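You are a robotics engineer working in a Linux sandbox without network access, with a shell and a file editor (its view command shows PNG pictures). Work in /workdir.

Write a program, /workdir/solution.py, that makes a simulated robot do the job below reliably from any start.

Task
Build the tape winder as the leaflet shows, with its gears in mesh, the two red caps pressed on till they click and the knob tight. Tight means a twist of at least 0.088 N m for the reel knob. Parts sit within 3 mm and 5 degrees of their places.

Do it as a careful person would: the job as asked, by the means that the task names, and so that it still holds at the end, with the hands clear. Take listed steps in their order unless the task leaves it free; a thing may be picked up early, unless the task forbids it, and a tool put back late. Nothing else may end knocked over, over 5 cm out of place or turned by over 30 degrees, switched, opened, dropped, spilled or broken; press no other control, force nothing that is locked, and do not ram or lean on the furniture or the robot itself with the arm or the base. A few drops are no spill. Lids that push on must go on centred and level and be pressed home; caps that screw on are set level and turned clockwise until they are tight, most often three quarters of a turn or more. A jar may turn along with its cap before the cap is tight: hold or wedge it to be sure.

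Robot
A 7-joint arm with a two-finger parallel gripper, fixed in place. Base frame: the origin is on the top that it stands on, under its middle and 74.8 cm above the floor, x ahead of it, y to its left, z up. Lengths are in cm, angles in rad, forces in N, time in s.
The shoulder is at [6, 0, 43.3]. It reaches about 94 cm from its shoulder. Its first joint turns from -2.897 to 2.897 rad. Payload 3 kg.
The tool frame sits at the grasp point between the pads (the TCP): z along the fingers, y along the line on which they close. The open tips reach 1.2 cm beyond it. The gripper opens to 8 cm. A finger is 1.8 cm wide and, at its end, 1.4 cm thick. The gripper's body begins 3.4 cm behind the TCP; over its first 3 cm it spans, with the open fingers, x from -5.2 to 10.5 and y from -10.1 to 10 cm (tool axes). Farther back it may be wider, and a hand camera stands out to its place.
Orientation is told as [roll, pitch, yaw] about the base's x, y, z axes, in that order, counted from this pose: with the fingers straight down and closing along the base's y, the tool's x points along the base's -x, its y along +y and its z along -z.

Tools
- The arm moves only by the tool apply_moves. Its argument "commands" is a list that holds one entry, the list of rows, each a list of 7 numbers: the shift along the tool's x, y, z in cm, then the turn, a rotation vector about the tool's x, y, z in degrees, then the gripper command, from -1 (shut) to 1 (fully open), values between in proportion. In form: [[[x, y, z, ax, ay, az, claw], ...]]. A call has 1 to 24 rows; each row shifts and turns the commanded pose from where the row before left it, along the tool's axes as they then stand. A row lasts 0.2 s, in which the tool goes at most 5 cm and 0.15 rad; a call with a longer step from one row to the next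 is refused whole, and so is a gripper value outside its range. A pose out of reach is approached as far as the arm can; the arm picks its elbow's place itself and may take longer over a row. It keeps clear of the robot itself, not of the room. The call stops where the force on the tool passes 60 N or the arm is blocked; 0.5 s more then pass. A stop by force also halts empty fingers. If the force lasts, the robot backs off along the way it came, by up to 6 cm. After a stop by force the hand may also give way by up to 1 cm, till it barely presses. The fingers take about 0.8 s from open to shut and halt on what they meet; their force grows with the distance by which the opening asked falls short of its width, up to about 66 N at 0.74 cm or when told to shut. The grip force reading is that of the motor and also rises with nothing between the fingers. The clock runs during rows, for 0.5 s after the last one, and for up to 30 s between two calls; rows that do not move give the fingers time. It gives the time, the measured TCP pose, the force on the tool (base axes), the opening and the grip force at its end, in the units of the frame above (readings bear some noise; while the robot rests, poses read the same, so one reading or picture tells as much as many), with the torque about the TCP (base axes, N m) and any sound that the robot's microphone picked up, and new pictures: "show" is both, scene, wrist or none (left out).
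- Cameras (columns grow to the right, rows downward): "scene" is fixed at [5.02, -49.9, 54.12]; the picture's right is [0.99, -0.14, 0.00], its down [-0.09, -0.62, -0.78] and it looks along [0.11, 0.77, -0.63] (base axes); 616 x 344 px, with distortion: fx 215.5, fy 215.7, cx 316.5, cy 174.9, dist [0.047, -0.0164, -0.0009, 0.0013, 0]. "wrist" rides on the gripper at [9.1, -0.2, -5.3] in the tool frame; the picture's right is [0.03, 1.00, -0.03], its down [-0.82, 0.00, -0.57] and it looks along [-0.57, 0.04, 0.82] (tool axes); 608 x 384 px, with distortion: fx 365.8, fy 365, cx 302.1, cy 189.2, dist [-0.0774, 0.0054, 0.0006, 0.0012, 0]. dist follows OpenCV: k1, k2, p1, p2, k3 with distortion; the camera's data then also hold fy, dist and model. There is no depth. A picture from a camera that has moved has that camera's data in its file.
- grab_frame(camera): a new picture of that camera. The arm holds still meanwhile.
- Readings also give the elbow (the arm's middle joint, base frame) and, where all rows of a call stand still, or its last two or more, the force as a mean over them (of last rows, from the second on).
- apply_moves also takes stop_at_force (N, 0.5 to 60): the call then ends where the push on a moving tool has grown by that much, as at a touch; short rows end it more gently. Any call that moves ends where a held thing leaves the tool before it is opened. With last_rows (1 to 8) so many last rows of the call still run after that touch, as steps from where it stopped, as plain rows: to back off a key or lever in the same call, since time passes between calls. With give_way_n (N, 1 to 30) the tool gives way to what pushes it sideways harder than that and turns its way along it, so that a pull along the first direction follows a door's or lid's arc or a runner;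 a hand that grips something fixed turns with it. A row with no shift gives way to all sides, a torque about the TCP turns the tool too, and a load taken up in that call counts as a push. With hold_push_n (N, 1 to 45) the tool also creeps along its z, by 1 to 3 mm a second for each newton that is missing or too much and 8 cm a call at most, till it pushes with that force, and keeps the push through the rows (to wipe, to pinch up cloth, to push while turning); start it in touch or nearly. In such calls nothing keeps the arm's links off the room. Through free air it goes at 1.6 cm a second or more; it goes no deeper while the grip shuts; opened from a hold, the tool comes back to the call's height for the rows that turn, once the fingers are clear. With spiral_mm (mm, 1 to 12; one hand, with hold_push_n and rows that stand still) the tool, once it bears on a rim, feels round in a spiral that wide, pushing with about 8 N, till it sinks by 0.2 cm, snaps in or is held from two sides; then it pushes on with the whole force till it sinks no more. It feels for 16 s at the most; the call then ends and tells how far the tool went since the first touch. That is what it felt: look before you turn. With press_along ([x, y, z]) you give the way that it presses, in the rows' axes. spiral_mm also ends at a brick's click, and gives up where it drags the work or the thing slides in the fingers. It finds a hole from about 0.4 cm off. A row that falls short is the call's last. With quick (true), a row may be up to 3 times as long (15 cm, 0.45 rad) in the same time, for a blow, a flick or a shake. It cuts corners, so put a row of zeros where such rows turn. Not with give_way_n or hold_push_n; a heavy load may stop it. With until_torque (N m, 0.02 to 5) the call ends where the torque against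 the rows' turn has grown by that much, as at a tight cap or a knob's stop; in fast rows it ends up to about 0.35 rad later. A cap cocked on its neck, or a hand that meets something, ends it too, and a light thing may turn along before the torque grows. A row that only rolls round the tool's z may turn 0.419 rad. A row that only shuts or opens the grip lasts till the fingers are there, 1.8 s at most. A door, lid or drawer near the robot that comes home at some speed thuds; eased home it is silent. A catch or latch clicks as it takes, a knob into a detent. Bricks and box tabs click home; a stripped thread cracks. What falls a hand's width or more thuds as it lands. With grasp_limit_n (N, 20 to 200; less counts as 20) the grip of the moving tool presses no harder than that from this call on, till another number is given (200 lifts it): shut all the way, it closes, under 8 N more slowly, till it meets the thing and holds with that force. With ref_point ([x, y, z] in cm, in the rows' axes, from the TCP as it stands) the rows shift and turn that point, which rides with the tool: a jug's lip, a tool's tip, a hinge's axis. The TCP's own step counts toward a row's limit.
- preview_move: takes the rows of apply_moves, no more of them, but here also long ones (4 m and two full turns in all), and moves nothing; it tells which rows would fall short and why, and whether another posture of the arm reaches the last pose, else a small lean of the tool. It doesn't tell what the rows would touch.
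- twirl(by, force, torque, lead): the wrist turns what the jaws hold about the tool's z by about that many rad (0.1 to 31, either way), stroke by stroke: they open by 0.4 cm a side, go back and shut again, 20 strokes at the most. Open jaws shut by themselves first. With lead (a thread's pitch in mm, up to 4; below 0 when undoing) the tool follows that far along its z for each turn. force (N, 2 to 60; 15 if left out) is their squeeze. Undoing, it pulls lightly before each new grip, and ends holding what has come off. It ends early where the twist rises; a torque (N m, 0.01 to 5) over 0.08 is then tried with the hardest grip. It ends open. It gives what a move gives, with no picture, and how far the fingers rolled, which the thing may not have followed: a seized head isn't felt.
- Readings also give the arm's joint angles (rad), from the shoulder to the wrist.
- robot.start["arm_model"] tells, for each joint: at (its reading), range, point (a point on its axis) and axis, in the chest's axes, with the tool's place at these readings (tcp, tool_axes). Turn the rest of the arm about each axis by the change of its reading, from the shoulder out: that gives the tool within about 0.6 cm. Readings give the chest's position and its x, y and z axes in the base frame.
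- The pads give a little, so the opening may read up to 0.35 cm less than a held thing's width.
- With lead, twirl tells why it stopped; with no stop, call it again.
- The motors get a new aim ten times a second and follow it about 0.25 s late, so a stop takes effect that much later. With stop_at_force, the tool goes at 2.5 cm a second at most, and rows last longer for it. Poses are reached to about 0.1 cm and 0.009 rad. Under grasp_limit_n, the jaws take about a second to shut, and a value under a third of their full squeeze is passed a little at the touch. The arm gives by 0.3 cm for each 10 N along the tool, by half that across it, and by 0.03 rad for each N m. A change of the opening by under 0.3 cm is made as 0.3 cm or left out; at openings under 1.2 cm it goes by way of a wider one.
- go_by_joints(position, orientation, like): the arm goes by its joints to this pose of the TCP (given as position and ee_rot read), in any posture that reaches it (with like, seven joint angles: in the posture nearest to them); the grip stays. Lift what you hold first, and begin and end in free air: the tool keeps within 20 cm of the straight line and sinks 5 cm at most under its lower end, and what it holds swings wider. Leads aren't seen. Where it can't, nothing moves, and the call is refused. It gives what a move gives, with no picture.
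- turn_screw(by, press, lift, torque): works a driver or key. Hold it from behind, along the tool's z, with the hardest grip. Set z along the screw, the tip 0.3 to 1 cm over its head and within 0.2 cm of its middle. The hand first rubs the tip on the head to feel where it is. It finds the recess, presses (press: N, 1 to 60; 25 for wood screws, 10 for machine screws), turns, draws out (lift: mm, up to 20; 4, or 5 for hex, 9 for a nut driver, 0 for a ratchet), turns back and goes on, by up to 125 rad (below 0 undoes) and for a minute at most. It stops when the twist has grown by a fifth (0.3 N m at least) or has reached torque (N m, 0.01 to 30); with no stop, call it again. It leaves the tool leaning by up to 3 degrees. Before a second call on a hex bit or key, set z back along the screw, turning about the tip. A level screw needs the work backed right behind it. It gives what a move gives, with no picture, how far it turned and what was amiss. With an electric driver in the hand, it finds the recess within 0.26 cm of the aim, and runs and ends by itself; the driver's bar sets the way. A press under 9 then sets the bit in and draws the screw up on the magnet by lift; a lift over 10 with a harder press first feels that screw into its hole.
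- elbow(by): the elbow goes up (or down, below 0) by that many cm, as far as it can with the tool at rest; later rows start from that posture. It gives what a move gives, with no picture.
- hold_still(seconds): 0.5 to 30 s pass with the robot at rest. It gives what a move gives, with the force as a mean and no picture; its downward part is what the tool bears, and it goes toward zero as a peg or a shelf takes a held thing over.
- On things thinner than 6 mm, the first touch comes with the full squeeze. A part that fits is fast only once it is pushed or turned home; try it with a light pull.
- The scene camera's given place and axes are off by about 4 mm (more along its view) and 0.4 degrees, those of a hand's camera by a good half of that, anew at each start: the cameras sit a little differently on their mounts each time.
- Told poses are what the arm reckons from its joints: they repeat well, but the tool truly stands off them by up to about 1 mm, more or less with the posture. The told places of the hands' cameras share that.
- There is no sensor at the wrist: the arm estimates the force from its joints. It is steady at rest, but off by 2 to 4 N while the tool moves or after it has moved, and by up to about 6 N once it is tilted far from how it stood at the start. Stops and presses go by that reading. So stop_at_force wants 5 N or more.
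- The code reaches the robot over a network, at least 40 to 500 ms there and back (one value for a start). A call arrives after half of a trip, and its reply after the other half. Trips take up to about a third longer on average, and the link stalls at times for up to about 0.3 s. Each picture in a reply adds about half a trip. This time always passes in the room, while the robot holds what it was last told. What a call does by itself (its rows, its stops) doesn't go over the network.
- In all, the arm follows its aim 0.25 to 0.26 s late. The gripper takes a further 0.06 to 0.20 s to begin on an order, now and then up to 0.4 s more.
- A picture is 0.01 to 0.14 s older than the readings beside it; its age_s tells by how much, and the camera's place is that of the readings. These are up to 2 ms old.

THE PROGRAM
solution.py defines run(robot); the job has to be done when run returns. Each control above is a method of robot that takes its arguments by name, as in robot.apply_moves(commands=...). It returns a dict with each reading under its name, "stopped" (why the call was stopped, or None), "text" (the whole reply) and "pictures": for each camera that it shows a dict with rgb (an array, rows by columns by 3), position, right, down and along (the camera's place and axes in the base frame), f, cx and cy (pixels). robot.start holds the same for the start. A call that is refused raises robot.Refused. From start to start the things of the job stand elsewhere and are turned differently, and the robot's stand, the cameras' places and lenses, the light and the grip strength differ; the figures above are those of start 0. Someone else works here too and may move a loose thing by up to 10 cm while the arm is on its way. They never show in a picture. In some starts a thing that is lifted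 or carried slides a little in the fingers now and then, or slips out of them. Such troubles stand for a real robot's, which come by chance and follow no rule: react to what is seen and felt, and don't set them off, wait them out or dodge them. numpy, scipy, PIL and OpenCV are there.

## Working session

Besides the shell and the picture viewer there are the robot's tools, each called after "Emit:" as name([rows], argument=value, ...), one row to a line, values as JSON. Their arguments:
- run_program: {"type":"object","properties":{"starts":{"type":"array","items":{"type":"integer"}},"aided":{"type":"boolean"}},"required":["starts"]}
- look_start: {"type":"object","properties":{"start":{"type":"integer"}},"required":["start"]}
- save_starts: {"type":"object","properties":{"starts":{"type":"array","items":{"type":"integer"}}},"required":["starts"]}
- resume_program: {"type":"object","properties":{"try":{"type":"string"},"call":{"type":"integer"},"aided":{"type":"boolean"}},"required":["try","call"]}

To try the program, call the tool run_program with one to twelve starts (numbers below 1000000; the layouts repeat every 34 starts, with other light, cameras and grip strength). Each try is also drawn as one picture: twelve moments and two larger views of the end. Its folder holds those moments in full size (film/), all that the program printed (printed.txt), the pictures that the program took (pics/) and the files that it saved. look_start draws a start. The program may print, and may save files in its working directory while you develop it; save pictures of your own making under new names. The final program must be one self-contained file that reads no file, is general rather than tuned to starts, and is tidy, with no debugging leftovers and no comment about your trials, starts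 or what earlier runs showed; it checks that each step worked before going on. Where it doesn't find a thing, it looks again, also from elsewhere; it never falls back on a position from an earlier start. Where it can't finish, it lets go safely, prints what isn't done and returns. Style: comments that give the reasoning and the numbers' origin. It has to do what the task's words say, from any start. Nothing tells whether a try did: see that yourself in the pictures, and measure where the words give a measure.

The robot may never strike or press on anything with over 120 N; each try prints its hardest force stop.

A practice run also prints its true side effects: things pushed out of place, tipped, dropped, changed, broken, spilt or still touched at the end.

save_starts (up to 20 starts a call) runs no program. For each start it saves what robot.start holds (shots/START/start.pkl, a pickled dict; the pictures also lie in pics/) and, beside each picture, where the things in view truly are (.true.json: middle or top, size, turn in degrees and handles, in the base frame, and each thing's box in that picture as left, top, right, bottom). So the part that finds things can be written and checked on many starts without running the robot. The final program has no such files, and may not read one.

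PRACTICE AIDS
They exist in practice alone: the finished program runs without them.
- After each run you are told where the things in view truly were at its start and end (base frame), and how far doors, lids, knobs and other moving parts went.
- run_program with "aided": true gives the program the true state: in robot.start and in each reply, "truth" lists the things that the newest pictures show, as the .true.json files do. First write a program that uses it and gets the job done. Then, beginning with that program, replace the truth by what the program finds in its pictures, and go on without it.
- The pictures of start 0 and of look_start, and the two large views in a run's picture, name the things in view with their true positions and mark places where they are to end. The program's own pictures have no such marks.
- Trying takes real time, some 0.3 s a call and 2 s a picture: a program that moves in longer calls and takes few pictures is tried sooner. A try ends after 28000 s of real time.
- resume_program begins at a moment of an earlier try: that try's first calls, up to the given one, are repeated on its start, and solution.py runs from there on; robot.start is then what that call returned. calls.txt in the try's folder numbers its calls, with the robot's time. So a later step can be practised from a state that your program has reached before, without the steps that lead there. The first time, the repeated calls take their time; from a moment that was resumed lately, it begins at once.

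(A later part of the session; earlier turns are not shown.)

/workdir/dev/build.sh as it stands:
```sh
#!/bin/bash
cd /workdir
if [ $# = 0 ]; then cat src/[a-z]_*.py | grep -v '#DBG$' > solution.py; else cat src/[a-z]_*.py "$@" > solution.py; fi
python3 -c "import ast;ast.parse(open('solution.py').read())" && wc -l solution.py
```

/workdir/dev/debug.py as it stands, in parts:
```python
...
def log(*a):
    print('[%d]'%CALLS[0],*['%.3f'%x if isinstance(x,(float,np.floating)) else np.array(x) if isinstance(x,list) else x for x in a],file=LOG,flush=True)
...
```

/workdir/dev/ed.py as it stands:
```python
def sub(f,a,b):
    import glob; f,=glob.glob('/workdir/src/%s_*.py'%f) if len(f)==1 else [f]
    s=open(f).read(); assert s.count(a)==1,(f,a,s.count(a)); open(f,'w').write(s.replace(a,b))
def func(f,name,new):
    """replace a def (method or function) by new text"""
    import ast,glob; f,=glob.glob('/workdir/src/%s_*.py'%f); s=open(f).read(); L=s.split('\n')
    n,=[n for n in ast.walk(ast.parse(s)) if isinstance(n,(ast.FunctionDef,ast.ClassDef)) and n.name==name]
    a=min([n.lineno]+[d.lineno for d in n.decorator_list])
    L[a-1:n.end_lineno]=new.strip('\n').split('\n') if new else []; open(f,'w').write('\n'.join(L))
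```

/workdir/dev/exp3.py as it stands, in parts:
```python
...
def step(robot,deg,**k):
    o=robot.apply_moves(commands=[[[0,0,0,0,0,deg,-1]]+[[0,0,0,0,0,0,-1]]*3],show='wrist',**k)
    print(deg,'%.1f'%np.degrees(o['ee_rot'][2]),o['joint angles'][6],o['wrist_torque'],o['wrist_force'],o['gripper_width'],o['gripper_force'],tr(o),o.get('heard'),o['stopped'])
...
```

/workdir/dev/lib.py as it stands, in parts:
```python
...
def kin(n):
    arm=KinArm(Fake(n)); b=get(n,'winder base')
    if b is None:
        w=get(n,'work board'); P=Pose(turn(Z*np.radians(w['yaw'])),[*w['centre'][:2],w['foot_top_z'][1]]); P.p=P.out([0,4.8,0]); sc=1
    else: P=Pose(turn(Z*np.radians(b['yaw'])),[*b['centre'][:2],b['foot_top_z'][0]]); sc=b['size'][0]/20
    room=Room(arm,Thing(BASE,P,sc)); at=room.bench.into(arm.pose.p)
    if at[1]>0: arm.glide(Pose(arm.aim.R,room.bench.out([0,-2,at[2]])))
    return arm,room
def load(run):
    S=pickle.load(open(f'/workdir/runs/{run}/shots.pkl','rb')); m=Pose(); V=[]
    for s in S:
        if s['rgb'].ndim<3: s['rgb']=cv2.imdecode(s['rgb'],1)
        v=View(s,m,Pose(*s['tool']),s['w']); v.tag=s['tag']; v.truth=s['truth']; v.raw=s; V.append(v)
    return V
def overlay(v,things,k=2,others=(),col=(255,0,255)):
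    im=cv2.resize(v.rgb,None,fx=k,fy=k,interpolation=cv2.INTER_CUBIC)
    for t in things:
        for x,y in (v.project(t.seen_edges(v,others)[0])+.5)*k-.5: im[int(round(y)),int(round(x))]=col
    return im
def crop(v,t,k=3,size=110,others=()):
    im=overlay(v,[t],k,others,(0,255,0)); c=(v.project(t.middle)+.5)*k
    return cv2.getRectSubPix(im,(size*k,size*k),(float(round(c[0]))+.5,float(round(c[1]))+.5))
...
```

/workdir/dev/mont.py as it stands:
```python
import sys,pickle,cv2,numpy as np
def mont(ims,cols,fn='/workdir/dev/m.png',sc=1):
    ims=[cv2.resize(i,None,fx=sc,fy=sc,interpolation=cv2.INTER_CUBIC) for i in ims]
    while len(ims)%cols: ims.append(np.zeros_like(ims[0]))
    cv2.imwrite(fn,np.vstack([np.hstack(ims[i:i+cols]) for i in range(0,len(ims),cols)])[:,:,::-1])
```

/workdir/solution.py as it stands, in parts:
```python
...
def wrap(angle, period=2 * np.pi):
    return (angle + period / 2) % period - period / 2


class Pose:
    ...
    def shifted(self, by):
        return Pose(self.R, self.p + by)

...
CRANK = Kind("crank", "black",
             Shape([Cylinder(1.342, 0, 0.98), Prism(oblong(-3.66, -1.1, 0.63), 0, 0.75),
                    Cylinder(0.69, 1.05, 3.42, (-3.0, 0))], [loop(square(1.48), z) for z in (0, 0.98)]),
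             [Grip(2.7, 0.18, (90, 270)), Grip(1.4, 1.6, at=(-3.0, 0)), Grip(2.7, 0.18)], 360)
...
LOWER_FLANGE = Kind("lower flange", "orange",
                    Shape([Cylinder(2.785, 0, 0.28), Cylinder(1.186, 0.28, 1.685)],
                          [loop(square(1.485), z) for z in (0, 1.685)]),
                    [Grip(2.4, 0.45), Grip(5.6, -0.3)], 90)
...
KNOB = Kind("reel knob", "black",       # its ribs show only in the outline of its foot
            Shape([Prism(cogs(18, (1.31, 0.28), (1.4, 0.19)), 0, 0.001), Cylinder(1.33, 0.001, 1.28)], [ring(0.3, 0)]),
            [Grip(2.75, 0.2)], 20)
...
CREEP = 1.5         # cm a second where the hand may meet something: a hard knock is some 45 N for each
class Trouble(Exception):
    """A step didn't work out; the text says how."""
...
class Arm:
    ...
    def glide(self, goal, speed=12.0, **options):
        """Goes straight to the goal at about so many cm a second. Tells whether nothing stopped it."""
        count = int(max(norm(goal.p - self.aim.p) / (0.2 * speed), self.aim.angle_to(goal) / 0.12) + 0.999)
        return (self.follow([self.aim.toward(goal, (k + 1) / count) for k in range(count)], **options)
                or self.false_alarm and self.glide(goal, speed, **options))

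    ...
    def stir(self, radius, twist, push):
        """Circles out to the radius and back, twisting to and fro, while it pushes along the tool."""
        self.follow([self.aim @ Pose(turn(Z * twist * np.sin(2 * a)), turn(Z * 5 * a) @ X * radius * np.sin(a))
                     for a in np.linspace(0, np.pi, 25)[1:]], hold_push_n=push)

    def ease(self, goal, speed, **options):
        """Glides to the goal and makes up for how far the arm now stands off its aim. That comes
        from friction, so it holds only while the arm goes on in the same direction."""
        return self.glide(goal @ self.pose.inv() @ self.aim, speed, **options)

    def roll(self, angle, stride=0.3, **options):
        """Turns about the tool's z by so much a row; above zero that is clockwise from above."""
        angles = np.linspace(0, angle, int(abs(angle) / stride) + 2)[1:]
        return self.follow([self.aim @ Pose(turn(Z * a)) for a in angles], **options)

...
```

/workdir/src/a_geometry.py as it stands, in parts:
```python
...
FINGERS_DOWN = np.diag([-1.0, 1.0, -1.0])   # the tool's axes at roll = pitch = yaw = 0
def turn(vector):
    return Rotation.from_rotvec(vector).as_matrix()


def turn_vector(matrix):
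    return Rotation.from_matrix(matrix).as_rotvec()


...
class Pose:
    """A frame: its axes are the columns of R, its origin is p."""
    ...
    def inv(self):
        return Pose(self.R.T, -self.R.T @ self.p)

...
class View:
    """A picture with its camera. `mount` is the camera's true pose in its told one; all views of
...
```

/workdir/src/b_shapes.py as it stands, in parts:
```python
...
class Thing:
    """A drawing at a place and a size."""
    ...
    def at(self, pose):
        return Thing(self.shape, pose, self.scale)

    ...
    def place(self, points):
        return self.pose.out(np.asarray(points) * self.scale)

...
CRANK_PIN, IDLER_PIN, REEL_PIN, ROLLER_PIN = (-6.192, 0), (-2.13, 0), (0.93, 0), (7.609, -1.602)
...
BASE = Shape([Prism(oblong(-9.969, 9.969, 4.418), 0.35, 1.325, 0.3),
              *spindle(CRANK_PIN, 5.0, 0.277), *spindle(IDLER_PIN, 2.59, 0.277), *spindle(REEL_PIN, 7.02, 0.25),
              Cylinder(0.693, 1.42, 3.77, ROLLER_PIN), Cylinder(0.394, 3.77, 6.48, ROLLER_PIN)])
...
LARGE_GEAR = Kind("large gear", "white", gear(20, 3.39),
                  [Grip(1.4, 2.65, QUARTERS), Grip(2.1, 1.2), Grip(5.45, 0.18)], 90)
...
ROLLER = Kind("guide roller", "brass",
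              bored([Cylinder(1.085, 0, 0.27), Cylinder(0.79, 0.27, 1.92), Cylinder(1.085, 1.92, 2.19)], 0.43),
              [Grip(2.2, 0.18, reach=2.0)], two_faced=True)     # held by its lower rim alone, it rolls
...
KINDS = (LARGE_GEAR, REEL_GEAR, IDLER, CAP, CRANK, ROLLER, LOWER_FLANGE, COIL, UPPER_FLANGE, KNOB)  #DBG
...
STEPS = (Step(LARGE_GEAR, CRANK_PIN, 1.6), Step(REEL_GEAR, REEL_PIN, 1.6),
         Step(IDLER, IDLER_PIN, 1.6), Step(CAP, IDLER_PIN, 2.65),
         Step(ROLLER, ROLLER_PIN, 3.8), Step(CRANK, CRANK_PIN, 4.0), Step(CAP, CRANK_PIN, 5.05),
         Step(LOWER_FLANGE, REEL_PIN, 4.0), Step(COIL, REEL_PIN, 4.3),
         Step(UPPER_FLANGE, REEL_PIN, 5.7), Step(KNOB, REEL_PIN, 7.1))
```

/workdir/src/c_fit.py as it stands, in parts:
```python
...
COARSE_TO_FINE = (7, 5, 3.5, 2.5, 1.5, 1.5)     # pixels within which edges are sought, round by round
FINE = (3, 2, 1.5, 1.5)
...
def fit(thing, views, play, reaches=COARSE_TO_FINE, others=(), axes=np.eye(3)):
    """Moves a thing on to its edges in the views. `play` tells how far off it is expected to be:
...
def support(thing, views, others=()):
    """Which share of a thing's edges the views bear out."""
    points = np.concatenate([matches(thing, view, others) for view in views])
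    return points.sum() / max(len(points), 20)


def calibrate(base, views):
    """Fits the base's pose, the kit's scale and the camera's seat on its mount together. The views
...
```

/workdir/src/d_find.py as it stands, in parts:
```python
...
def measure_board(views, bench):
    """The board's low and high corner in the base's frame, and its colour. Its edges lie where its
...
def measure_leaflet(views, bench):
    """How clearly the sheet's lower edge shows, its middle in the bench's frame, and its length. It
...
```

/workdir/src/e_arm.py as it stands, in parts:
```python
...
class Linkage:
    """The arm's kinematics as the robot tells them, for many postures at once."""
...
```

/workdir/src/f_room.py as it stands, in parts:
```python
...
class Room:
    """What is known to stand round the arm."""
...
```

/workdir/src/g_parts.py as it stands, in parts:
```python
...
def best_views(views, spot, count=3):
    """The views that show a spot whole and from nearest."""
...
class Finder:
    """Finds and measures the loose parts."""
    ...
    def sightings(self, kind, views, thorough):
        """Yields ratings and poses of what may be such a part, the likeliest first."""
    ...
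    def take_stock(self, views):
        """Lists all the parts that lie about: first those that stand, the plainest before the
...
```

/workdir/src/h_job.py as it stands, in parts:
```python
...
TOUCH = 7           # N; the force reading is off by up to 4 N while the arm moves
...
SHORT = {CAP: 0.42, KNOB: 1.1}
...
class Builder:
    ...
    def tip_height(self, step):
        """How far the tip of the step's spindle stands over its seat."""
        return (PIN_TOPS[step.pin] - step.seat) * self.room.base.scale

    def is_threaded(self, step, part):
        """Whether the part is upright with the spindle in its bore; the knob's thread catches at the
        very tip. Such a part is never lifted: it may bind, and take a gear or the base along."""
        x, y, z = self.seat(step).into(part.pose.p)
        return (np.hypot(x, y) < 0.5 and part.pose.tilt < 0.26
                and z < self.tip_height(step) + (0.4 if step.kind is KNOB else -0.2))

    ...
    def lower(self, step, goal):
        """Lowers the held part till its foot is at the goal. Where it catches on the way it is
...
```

Emit:
run_program(starts=[149,167])

```text
start 149: the program ran to its end; ended at 799 s after 445 calls; force stops 0; side effects: none; picture: runs/034_start149/film.png
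truly, at the start (base frame, cm): large gear middle [30.7, 20.2, 1.9], turned 2.0 degrees; idler gear middle [39.2, 1.6, 0.6], turned 151.0 degrees; reel gear middle [48.3, 3.5, 2.2], turned 104.0 degrees; crank middle [27.3, 13.0, 2.0], turned 56.0 degrees; lower flange middle [74.5, 9.3, 1.0], turned -84.0 degrees; label tape coil middle [66.2, 22.2, 0.8], turned -16.0 degrees; upper flange middle [76.6, 30.4, 0.8], turned -89.0 degrees; guide roller middle [58.5, 8.5, 1.3], turned -95.0 degrees; spindle cap middle [33.3, 9.5, 0.7], turned 121.0 degrees; spindle cap middle [59.9, 12.8, 0.7], turned 13.0 degrees; reel knob middle [42.6, 12.4, 0.9], turned 134.0 degrees; leaflet middle [42.8, 50.2, 13.4], turned 6.0 degrees; work board middle [43.2, 58.3, 66.5], turned 10.0 degrees; winder base middle [49.7, 22.6, 4.2], turned 10.0 degrees
truly, at the end (base frame, cm): large gear middle [43.3, 21.4, 3.6], turned -81.0 degrees; idler gear middle [47.5, 22.1, 2.3], turned -35.0 degrees; crank middle [42.0, 21.1, 6.2], turned 9.0 degrees; lower flange middle [50.7, 22.7, 5.2], turned -80.0 degrees; label tape coil middle [50.7, 22.6, 5.3], turned -49.0 degrees; upper flange middle [50.7, 22.7, 6.8], turned -118.0 degrees; guide roller middle [57.9, 22.3, 5.3], turned -112.0 degrees; spindle cap middle [43.3, 21.4, 6.1], turned 91.0 degrees; reel knob middle [50.7, 22.7, 8.3], turned 91.0 degrees; winder base middle [49.7, 22.5, 4.2], turned 10.0 degrees; work board middle [50.6, 17.9, -0.3], turned 10.0 degrees; leaflet middle [42.8, 50.2, 13.4], turned 6.0 degrees
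The winder is built.

start 167: the program ran to its end; ended at 983 s after 458 calls; force stops 0; side effects: none; picture: runs/034_start167/film.png
truly, at the start (base frame, cm): large gear middle [38.3, -14.4, 1.6], turned 72.0 degrees; idler gear middle [28.9, -19.0, 0.5], turned 78.0 degrees; reel gear middle [72.8, -34.3, 1.9], turned 167.0 degrees; crank middle [34.1, -36.5, 1.7], turned -157.0 degrees; lower flange middle [65.5, -58.2, 0.6], turned -26.0 degrees; label tape coil middle [68.9, -38.1, 0.6], turned 171.0 degrees; upper flange middle [58.7, -42.2, 0.6], turned -169.0 degrees; guide roller middle [30.4, -33.7, 1.0], turned -5.0 degrees; spindle cap middle [36.9, -39.9, 0.6], turned 144.0 degrees; spindle cap middle [39.2, -38.8, 0.6], turned -162.0 degrees; reel knob middle [43.6, -43.0, 0.7], turned 94.0 degrees; leaflet middle [58.3, -0.9, 13.2], turned -27.0 degrees; winder base middle [49.5, -26.2, 3.6], turned -37.0 degrees; work board middle [46.7, -30.0, -0.4], turned -37.0 degrees
truly, at the end (base frame, cm): large gear middle [44.8, -22.9, 3.1], turned 54.0 degrees; idler gear middle [47.8, -25.1, 2.0], turned -115.0 degrees; crank middle [43.9, -22.2, 5.4], turned -35.0 degrees; lower flange middle [50.1, -26.8, 4.5], turned -35.0 degrees; upper flange middle [50.1, -26.7, 5.9], turned 177.0 degrees; guide roller middle [54.2, -31.6, 4.6], turned -4.0 degrees; spindle cap middle [44.8, -22.8, 5.3], turned 144.0 degrees; spindle cap middle [47.8, -25.1, 3.1], turned 167.0 degrees; reel knob middle [50.1, -26.8, 7.2], turned -52.0 degrees; winder base middle [49.4, -26.3, 3.6], turned -37.0 degrees; work board middle [46.7, -30.0, -0.4], turned -37.0 degrees; leaflet middle [58.3, -0.9, 13.2], turned -27.0 degrees
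The winder is built.
```

```bash
cd /workdir && awk '/guide roller$/,/crank$/' runs/034_start149/log.txt | cut -c1-150; cat runs/033_start149/pics/214_wrist.json | tr -d '\n ' | cut -c1-500; echo; cd dev; cat > t42.py <<'E'
from lib import *
import json
def V(run,mount,cam,k,w):
    f=sorted(glob.glob(f'/workdir/runs/{run}/pics/*wrist.png'))[k]; d=json.load(open(f[:-3]+'json')); d['rgb']=cv2.imread(f)[...,::-1]
    v=View(d,mount,None,w); v.tool=v.told@cam.inv(); return v
W=load('034_start149'); cam=W[0].tool.inv()@W[0].told
S=pickle.load(open('/workdir/runs/034_start149/states.pkl','rb')); S=S[sorted(S)[4]]
mount=Pose(*S['mount']); sc=S['base'][1]; print('mount',mount.p,np.degrees(turn_vector(mount.R)),sc)
for run in ('033_start149','034_start149'):
    m=Pose(); vs=[V(run,m,cam,k,8) for k in range(1,13)]; S0=pickle.load(open('/workdir/runs/034_start149/states.pkl','rb')); S0=S0[min(S0)]
    b=calibrate(Thing(BASE,Pose(*S0['base'][0]),1.0),vs); print(run,'calib',m.p,np.degrees(turn_vector(m.R)),b.scale)
    base=Thing(BASE,Pose(*S['base'][0]),sc); others=[Thing(STEPS[k].kind.shape,Pose(*p),sc) for k,p in S['mounted']]
    r=[Thing(ROLLER.shape,Pose(*p),sc) for k,p in S['loose'] if KINDS[k] is ROLLER][0]
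    r=fit(r,[V(run,m,cam,k,3.7) for k in (39,40)],(.3,.3,.06,.01,.01,.2)); print('roller',r.pose.p)
    vs=[V(run,m,cam,k,2.2) for k in (41,42)]
    held=Thing(ROLLER.shape,Pose(turn(X*np.pi),[0,0,1.2+.24]),sc)
    ims=[]
    for down in (0,.35):
      for sw in (0,.2,-.2):
        t=vs[1].tool; h=fit(held.at(t@Pose(turn(Y*sw),Z*down)@held.pose),vs[1:],(0.06,0.1,0.1,0.005,0.05,0.05),(9,)+COARSE_TO_FINE,axes=t.R)
        q=t.inv()@h.pose; print(' held',down,sw,round(support(h,vs[1:]),3),q.p,np.degrees(turn_vector(q.R@held.pose.R.T)))
        if not down: ims.append(overlay(vs[1],[h],3)[780:,760:1160])
    for v in vs: v.held=held.at(v.tool@held.pose)
    b=fit(base,vs,(0.3,0.3,0.06,0.002,0.002,0.02),(5,)+FINE,others); print(' base',support(b,vs,others),b.pose.p,np.degrees(b.pose.yaw),b.place([*ROLLER_PIN,6.55]))
    for k in (43,): print(' tool after',V(run,m,cam,k,3).tool.p,np.degrees(turn_vector(V(run,m,cam,k,3).tool.R@FINGERS_DOWN)))
    if run[2]=='3': mont(ims,3,'/tmp/m.png')
E
python3 t42.py
```

```text
[168] guide roller
[173]   close 0.704 [58.49  8.57  1.28] [-0.03  0.04  0.03] 0.304 detour 0.000
[179]   grip [ 0.01 -0.02  0.05] -0.162 31.800
[180]   mount gaps 0.832 1.293 0.050
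[186]   held 0.492 [-0.04  0.05 -0.06] [-0.02 -0.24 -0.01] 2.150
[186]   base 0.494 1 [ 0.01  0.01 -0.05] [-0.1  -0.04 -0.05]
[186]   gear -0.321 0.000
[186]   gear 0.639 0.506
[189]   over [-0.03  0.05  0.27]
[190]   down [0.03 0.04 0.09] [ 1.1  1.5 -1.3] 2.150 32.100
[195]   base 0.518 1 [-0.02  0.01  0.04] [0.07 0.1  0.11]
[195]   gear -0.321 0.000
[195]   gear 0.599 0.524
[195]   check 0.535 [ 0.03 -0.01  0.02] 0.339
[195] crank
{"position":[49.18,20.21,14.65],"right":[-0.1127,0.9922,0.0528],"down":[0.8629,0.0714,0.5004],"along":[0.4928,0.102,-0.8642],"f":306.8,"cx":295.6,"cy":186.4,"fy":307.5,"dist":[-0.0532,0.0074,0.0013,-0.0004,0],"model":"radial","age_s":0.027}

mount [ 0.2  0.1 -0.2] [0.2  0.04 0.06] 1.0509071047704674
033_start149 calib [ 0.19  0.06 -0.21] [0.06 0.05 0.08] 1.0501027149597233
roller [58.49  8.58  0.1 ]
 held 0 0 0.28 [-0.06 -0.01  1.41] [-0.01 -2.94 -0.09]
 held 0 0.2 0.293 [ 0.22 -0.    1.36] [-0.04  7.19  0.23]
 held 0 -0.2 0.265 [-0.25 -0.01  1.49] [-0.02 -4.39 -0.09]
 held 0.35 0 0.217 [ 0.02 -0.01  1.81] [ 0.02  7.72 -0.44]
 held 0.35 0.2 0.192 [ 0.23 -0.    1.69] [ 0.04  8.5  -0.2 ]
 held 0.35 -0.2 0.144 [-0.29 -0.01  1.76] [-0.08 -9.84 -0.54]
 base 0.48840574690416144 [49.72 22.57  0.03] 10.25238090084757 [57.87 22.35  6.94]
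 tool after [57.61 22.3  10.05] [-0.3   0.65 10.31]
034_start149 calib [ 0.2  0.1 -0.2] [0.2  0.04 0.06] 1.0509038598014557
roller [58.55  8.55  0.1 ]
 held 0 0 0.064 [0.01 0.03 1.45] [ 0.    0.67 -0.  ]
 held 0 0.2 0.069 [ 0.29 -0.09  1.42] [-0.1  12.51  0.64]
 held 0 -0.2 0.051 [-0.29 -0.01  1.4 ] [ -0.   -11.22  -0.01]
 held 0.35 0 0.055 [0.   0.08 1.79] [ 0.03  0.23 -0.02]
 held 0.35 0.2 0.059 [0.3 0.1 1.8] [ 0.02 11.68 -0.1 ]
 held 0.35 -0.2 0.065 [-0.28  0.08  1.75] [  0.07 -10.46   0.42]
 base 0.5297507143981668 [49.65 22.54  0.12] 10.113921832887772 [57.81 22.29  7.02]
 tool after [62.21 23.18  9.55] [ 0.11 -0.12 10.45]
```

```bash
cd /workdir/dev; cat > t43.py <<'E'
exec(open('t42.py').read().split("for run in")[0])
run='033_start149'
m=Pose(); vs=[V(run,m,cam,k,8) for k in range(1,13)]; S0=pickle.load(open('/workdir/runs/034_start149/states.pkl','rb')); S0=S0[min(S0)]
b=calibrate(Thing(BASE,Pose(*S0['base'][0]),1.0),vs)
W[0].mount.R,W[0].mount.p=m.R,m.p
v2=[w for w in W if w.tag==186][0]
ims=[]
held=Thing(ROLLER.shape,Pose(turn(X*np.pi),[0,0,1.2+.24]),sc)
for v in (V(run,m,cam,42,2.15),v2):
    t=v.tool; F=[]
    for x in np.arange(-.6,.61,.15):
      for down in (-.3,0,.3):
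        for sw in (0,.15,-.15):
            h=fit(held.at(t@Pose(turn(Y*sw),Z*down+X*x)@held.pose),[v],(0.1,0.1,0.1,0.005,0.08,0.05),(9,)+COARSE_TO_FINE,axes=t.R)
            F.append((support(h,[v]),h))
    F.sort(key=lambda t:-t[0])
    for s,h in F[:5]:
        q=t.inv()@h.pose; print(round(s,3),q.p,np.degrees(turn_vector(q.R@held.pose.R.T)))
    print()
    ims+=[np.uint8(np.clip(overlay(v,T,4)[1120:,1060:1480]*1.6,0,255)) for T in ([],[F[0][1]])]
mont(ims,4,'/tmp/m.png')
E
python3 t43.py
```

```text
mount [ 0.2  0.1 -0.2] [0.2  0.04 0.06] 1.0509071047704674
0.484 [-0.26 -0.01  1.33] [ 0.01 -1.27  0.02]
0.479 [-0.24 -0.01  1.33] [ 0.01 -0.59  0.01]
0.479 [-0.25 -0.01  1.26] [-0.   -3.32 -0.02]
0.477 [-0.3  -0.01  1.29] [-0.01 -3.17 -0.02]
0.475 [-0.19 -0.01  1.21] [-0.   -3.52 -0.02]

0.491 [-0.05  0.05  1.36] [-0.02 -0.12 -0.  ]
0.487 [-0.01  0.05  1.34] [-0.04 -0.14 -0.01]
0.485 [0.01 0.05 1.33] [-0.05  0.01 -0.01]
0.48 [-0.05  0.05  1.28] [-0.05 -2.36 -0.14]
0.479 [0.01 0.05 1.24] [-0.04 -2.62 -0.14]
```

View /tmp/m.png

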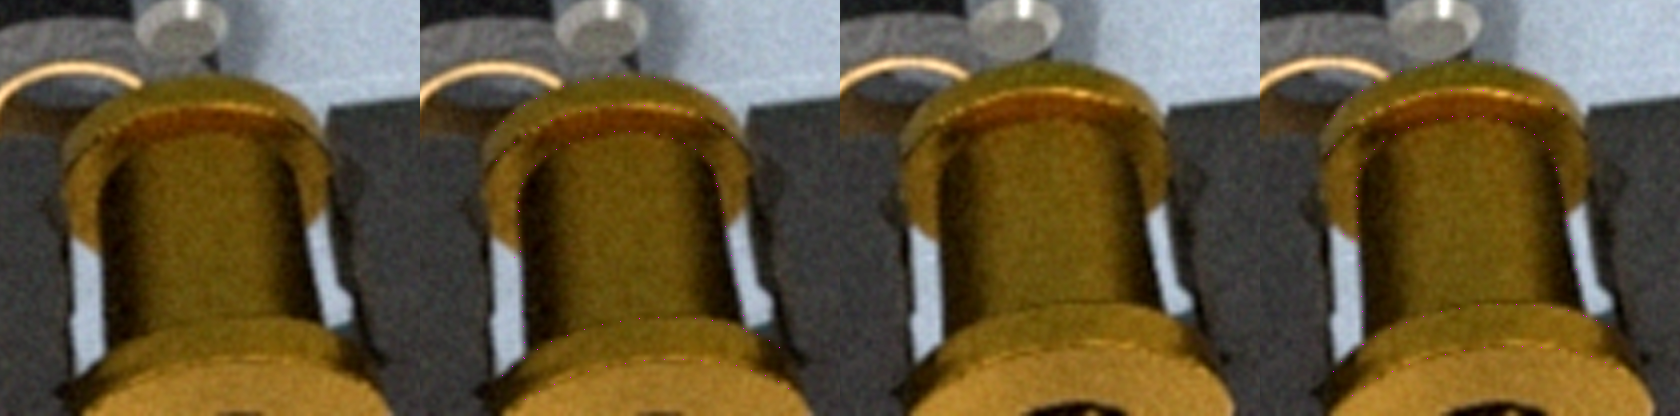

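```bash
cd /workdir; cat > dev/t44.py <<'E'
import glob,re,numpy as np,collections,sys
N=collections.Counter(); St=collections.defaultdict(list)
for f in sorted(sum((glob.glob(f'/workdir/runs/{p}*/log.txt') for p in sys.argv[1].split(',')),[])):
    L=open(f).read().splitlines(); kind=None; downs=[]
    for i,l in enumerate(L):
        m=re.match(r'\[\d+\] ([a-z][a-z ]+)$',l)
        if m: kind=m[1]
        if ']   held' in l: held=l
        if ']   down' in l: downs.append(float(re.search(r'down \[(.*?)\]',l)[1].split()[2]))
        elif downs and '!' not in l:
            N[kind]+=1; St[kind].append(len(downs)-1); lim={'red cap':.42,'reel knob':1.1}.get(kind,.3)
            if len(downs)>=3 or downs[-1]>lim:
                out=next((x for x in L[i:] if 'check' in x or 'TROUBLE' in x),'')
                print(f.split('/')[3],kind,downs,held[:62],'->',out[:60])
            downs=[]
for k in N: print(k,N[k],np.bincount(St[k]))
E
python3 dev/t44.py 026,027,028,031,032,034
```

```text
026_start32 crank [1.3, 0.59, 0.58, 0.58] [247]   held 0.252 [-0.06 -0.02  0.17] [ 0.15 -9.75  0.8 ] 2.8 -> [261]   check 0.150 [-0.09  0.08  0.52] 0.801
026_start32 upper flange [1.59, 0.85, 0.76, 0.57] [479]   held 0.492 [ 0.01  0.05 -0.02] [ 0.07 -0.35 -0.01] 2.0 -> [492]   check 0.490 [-0.06  0.01  0.09] 0.681
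028_start46 crank [1.23, 0.35, 0.19] [272]   held 0.365 [ 0.17 -0.01 -0.12] [-0.23  3.49  0.67] 2.6 -> [284]   check 0.375 [-0.    0.04  0.21] 3.404
028_start49 upper flange [1.43, 0.38, 0.09] [390]   held 0.507 [ 0.    0.01 -0.  ] [ 0.06 -0.02 -0.01] 1.9 -> [401]   check 0.568 [-0.12  0.02  0.12] 0.368
028_start63 crank [0.99, 0.87, 0.24] [233]   held 0.529 [-0.19  0.01  0.01] [-0.   -1.53 -0.15] 2.6 -> [245]   check 0.462 [ 0.06 -0.02  0.15] 4.468
028_start66 guide roller [3.02, 2.86, 2.43, 1.13] [263]   held 0.323 [ 0.01  0.06 -0.15] [-0.02 -4.45 -0.13] 2.2 -> [278]   check 0.112 [ 0.02  0.01 -0.06] 0.745
028_start66 guide roller [2.93, 2.92, 2.85, 2.73] [340]   held 0.339 [-0.18  0.04 -0.  ] [ 0.05 -3.9   0.23] 2.2 -> [355]   check 0.098 [ 0.03 -0.01 -0.09] 1.589
028_start66 guide roller [2.94, 1.55, 0.02] [481]   held 0.593 [ 0.06 -0.    0.03] [ 0.04 -0.5   0.03] 2.2 -> [494]   check 0.546 [ 0.04 -0.03  0.01] 0.161
028_start86 reel gear [0.33, 0.32, 0.32, 0.32] [184]   held 0.521 [-0.04  0.05  0.03] [-0.11  0.65  0.17] 1.4 -> [198]   check 0.465 [ 0.01 -0.01  0.06] 0.090
031_start125 upper flange [1.29, 0.87, 0.77, 0.09] [423]   held 0.521 [ 0.03 -0.03 -0.09] [ 0.02  0.69 -0.02] 1.9 -> [435]   check 0.533 [-0.09  0.03  0.1 ] 0.463
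032_start144 large gear [0.51, 0.5, 0.5, 0.49] [44]   held 0.623 [-0.03 -0.03 -0.03] [ 0.01  0.2  -0.07] 1.41 -> [58]   check 0.625 [-0.01  0.01  0.07] 0.119
032_start158 reel gear [4.96, 1.93, -0.02] [72]   held 0.485 [-0.01  0.01  0.05] [-0.06  0.58  0.06] 1.26 -> [83]   check 0.370 [0.   0.01 0.09] 0.217
032_start164 lower flange [1.42, 1.4, 1.38, 1.37] [329]   held 0.553 [-0.02 -0.    0.02] [ 0.06  0.54 -0.16] 2.1 -> [343]   check 0.664 [-0.06  0.02  0.13] 0.213
032_start169 upper flange [2.17, 1.47, 0.41, 0.17] [377]   held 0.491 [ 0.02 -0.   -0.03] [ 0.07  0.37 -0.09] 1.9 -> [389]   check 0.557 [-0.14 -0.    0.11] 0.730
034_start167 large gear [3.06, 0.38, -0.01] [46]   held 0.600 [ 0.05  0.01 -0.07] [ 0.18 -0.03 -0.3 ] 1.26 -> [57]   check 0.598 [ 0.02 -0.03  0.02] 0.309
034_start167 crank [0.72, 0.69, -0.04] [215]   held 0.484 [-0.03  0.06  0.03] [ 0.   -1.52  0.83] 2.4 -> [227]   check 0.376 [ 0.04 -0.01  0.1 ] 4.900
large gear 50 [42  6  1  1]
reel gear 50 [43  5  1  1]
idler gear 50 [46  4]
red cap 98 [78 20]
guide roller 52 [43  6  1  2]
crank 49 [39  6  3  1]
lower flange 48 [39  8  0  1]
tape coil 49 [48  1]
upper flange 48 [31 13  1  3]
reel knob 51 [51]
```

```bash
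cd /workdir/dev; cat > t45.py <<'E'
from lib import *
import json
def V(run,mount,cam,k,w):
    f=sorted(glob.glob(f'/workdir/runs/{run}/pics/*wrist.png'))[k]; d=json.load(open(f[:-3]+'json')); d['rgb']=cv2.imread(f)[...,::-1]
    v=View(d,mount,None,w); v.tool=v.told@cam.inv(); return v
W=load('034_start167'); cam=W[0].tool.inv()@W[0].told
S=pickle.load(open('/workdir/runs/034_start167/states.pkl','rb')); S=S[min(S)]
m=Pose(); vs=[V('033_start167',m,cam,k,8) for k in range(1,13)]
base=calibrate(Thing(BASE,Pose(*S['base'][0]),1.0),vs)
arm,_=kin(167); arm.linkage=Linkage(S['start']); arm.camera=cam; room=Room(arm,base); room.bench=Pose(turn(Z*base.pose.yaw),base.pose.p)
room.board,col=measure_board(vs,room.bench); c,*lf=measure_leaflet(vs,room.bench); print(c,lf[0].p,np.degrees(lf[0].yaw),lf[1],S['leaflet'][1],S['lw'])
if c>.15: room.leaflet,room.leaflet_width=lf
F=Finder(room,col); F.take_stock(vs)
t=[t for k,t in room.loose if k is LARGE_GEAR][0]
mont([crop(v,t) for v in best_views(vs,t.middle)],3,'/tmp/m.png')
for r,t in F.sightings(LARGE_GEAR,vs,False): print(r,t.middle,np.degrees(t.pose.tilt))
E
python3 t45.py; head -14 ../runs/034_start167/log.txt | cut -c1-100
```

```text
0.27574885 [-6.19 14.95 -0.82] 9.999999999999998 47.00000000000001 [-5.7  15.04 -0.82] 46.0
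  stock  reel gear 0.5014853033252873 [ 72.64 -34.19   1.88] 0.6086765284044064
  stock  idler gear 0.5794194622920898 [ 28.81 -18.91   0.43] 0.42107518793804644
  stock  red cap 0.6667741511185301 [ 39.19 -38.75   0.52] 0.032663850772774956
  stock  guide roller 0.5528179268856619 [ 30.4  -33.68   0.99] 0.1990090728991344
  stock  red cap 0.569918810359421 [ 36.87 -39.84   0.53] 1.5097633103306032
  stock  lower flange 0.7435386697429294 [ 65.27 -57.96   0.71] 15.965018969947925
  stock  tape coil 0.5691474267102329 [ 68.81 -37.93   0.54] 0.45616014738711747
  stock  upper flange 0.78391207325414 [ 58.64 -42.03   0.59] 0.21306298970966117
  stock  crank 0.47674654912426945 [ 34.11 -36.47   1.64] 1.043331547144897
  stock THOROUGH large gear 0.441220263294275 [ 38.25 -14.44   1.65] 0.24835395206509336
  stock  reel knob 0.4619189962255766 [ 43.57 -42.89   0.66] 0.26082566240467003
0.10816634460399524 [34.19 16.02  0.77] 179.9847868916991
0.07228422805152047 [ 47.27 -26.55   2.8 ] 179.80154035807624
0.0 [ 43.32 -53.27   0.77] 179.94634094752863
[26] base [ 49.36 -26.11  -0.05] -36.406 0.923 0.529
[26] leaflet 0.276 [-5.7  15.04 -0.82] 46.000
[26]   stock  reel gear 0.498 [ 72.66 -34.19   1.77] 0.618
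[26]   stock  idler gear 0.571 [ 28.82 -18.9    0.35] 0.430
[26]   stock  red cap 0.700 [ 39.2  -38.73   0.44] 0.118
[26]   stock  guide roller 0.562 [ 30.38 -33.65   0.91] 1.050
[26]   stock  crank 0.494 [ 34.11 -36.43   1.56] 0.532
[26]   stock  red cap 0.609 [ 36.87 -39.81   0.45] 1.619
[26]   stock  lower flange 0.735 [ 65.25 -57.96   0.68] 16.220
[26]   stock  tape coil 0.608 [ 68.81 -37.94   0.45] 0.612
[26]   stock  upper flange 0.782 [ 58.64 -42.04   0.49] 0.298
[26]   stock THOROUGH large gear 0.471 [ 38.26 -14.45   1.6 ] 0.221
[26]   stock  reel knob 0.466 [ 43.58 -42.88   0.56] 0.317
[26] large gear
```

View /tmp/m.png

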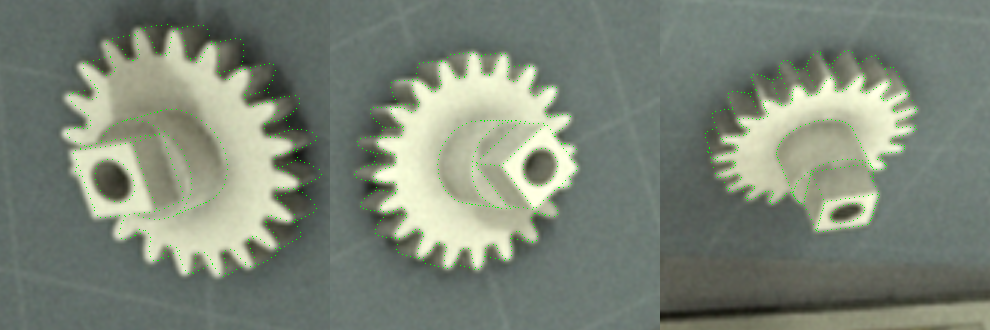

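```bash
cd /workdir/dev; grep -n "def lower" -A22 ../src/h_job.py | cut -c1-150; python3 - <<'E'
from ed import *
func('h','lower','''    def lower(self, step, goal):
        """Lowers the held part till its foot is at the goal. Where it catches on the way it is
        stirred, at first by little: once the spindle is in its bore, it drags the base along."""
        arm, room = self.arm, self.room
        tool = goal @ room.held.pose.inv()
        home = tool.p[2] + SHORT.get(step.kind, 0.3)
        arm.ease(tool.shifted(-0.2 * Z), 0.75, stop_at_force=TOUCH)
        if step.kind is KNOB:       # on its thread it stands hardly lower than on the spindle's tip
            arm.stir(0.15, 0, TOUCH)
        for radius in (0.12, 0.2, 0.28, 0.36):
            log("  down", arm.pose.p - tool.p, arm.reply["wrist_force"], arm.opening, arm.reply["gripper_force"])  #DBG
            if arm.pose.p[2] < home or arm.opening < 0.6:
                break
            arm.stir(radius, 0.14 * bool(step.kind.period), TOUCH)
        # A part that binds half way down drops home when the fingers let it go. The roller doesn't
        # bind: if it stops short, it stands on its post and has only slid up between the pads.
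        if (not self.is_threaded(step, room.held.at(arm.pose @ room.held.pose))
                or step.kind is ROLLER and arm.pose.p[2] > home):
            sunk = max(0, tool.p[2] + self.tip_height(step) - arm.aim.p[2])
            arm.glide(arm.aim.shifted((sunk + 1.4) * Z), CREEP)
            raise Trouble("it doesn't go on its spindle")
        if step.kind in (CRANK, LOWER_FLANGE):      # with its gear it is turned straight, as in the leaflet
            arm.roll(wrap(goal.yaw - room.base.pose.yaw, np.pi / 2), 0.03)
''')
E
./build.sh && python3 unused.py && grep -n "def lower" -B3 -A28 ../solution.py | cut -c1-130 | tail -12; ./build.sh dev/debug.py
```

```text
349:    def lower(self, step, goal):
350-        """Lowers the held part till its foot is at the goal. Where it catches on the way it is
351-        stirred, at first by little: once the spindle is in its bore, it drags the base along.
352-        A part that binds half way down drops home when the fingers let it go."""
353-        arm, room = self.arm, self.room
354-        tool = goal @ room.held.pose.inv()
355-        arm.ease(tool.shifted(-0.2 * Z), 0.75, stop_at_force=TOUCH)
356-        if step.kind is KNOB:       # on its thread it stands hardly lower than on the spindle's tip
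357-            arm.stir(0.15, 0, TOUCH)
358-        for radius in (0.12, 0.2, 0.28, 0.36):
359-            log("  down", arm.pose.p - tool.p, arm.reply["wrist_force"], arm.opening, arm.reply["gripper_force"])  #DBG
360-            if arm.pose.p[2] - tool.p[2] < SHORT.get(step.kind, 0.3) or arm.opening < 0.6:
361-                break
362-            arm.stir(radius, 0.14 * bool(step.kind.period), TOUCH)
363-        if not self.is_threaded(step, room.held.at(arm.pose @ room.held.pose)):
364-            arm.glide(arm.aim.shifted(1.4 * Z), CREEP)
365-            raise Trouble("it doesn't go on its spindle")
366-        if step.kind in (CRANK, LOWER_FLANGE):      # with its gear it is turned straight, as in the leaflet
367-            arm.roll(wrap(goal.yaw - room.base.pose.yaw, np.pi / 2), 0.03)
368-
369-    def press_cap(self, goal):
370-        """Presses on the cap with the shut fingertips till it clicks."""
371-        arm = self.arm
1785 solution.py
unused def run
1616-            sunk = max(0, tool.p[2] + self.tip_height(step) - arm.aim.p[2])
1617-            arm.glide(arm.aim.shifted((sunk + 1.4) * Z), CREEP)
1618-            raise Trouble("it doesn't go on its spindle")
1619-        if step.kind in (CRANK, LOWER_FLANGE):      # with its gear it is turned straight, as in the leaflet
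1620-            arm.roll(wrap(goal.yaw - room.base.pose.yaw, np.pi / 2), 0.03)
1621-
1622-    def press_cap(self, goal):
1623-        """Presses on the cap with the shut fingertips till it clicks."""
1624-        arm = self.arm
1625-        top = goal.p + Z * (CAP.shape.height * self.room.base.scale + TIP)
1626-        arm.jaws(0)
1627-        arm.ease(Pose(arm.aim.R, top + 0.8 * Z), 3)
1857 solution.py
```

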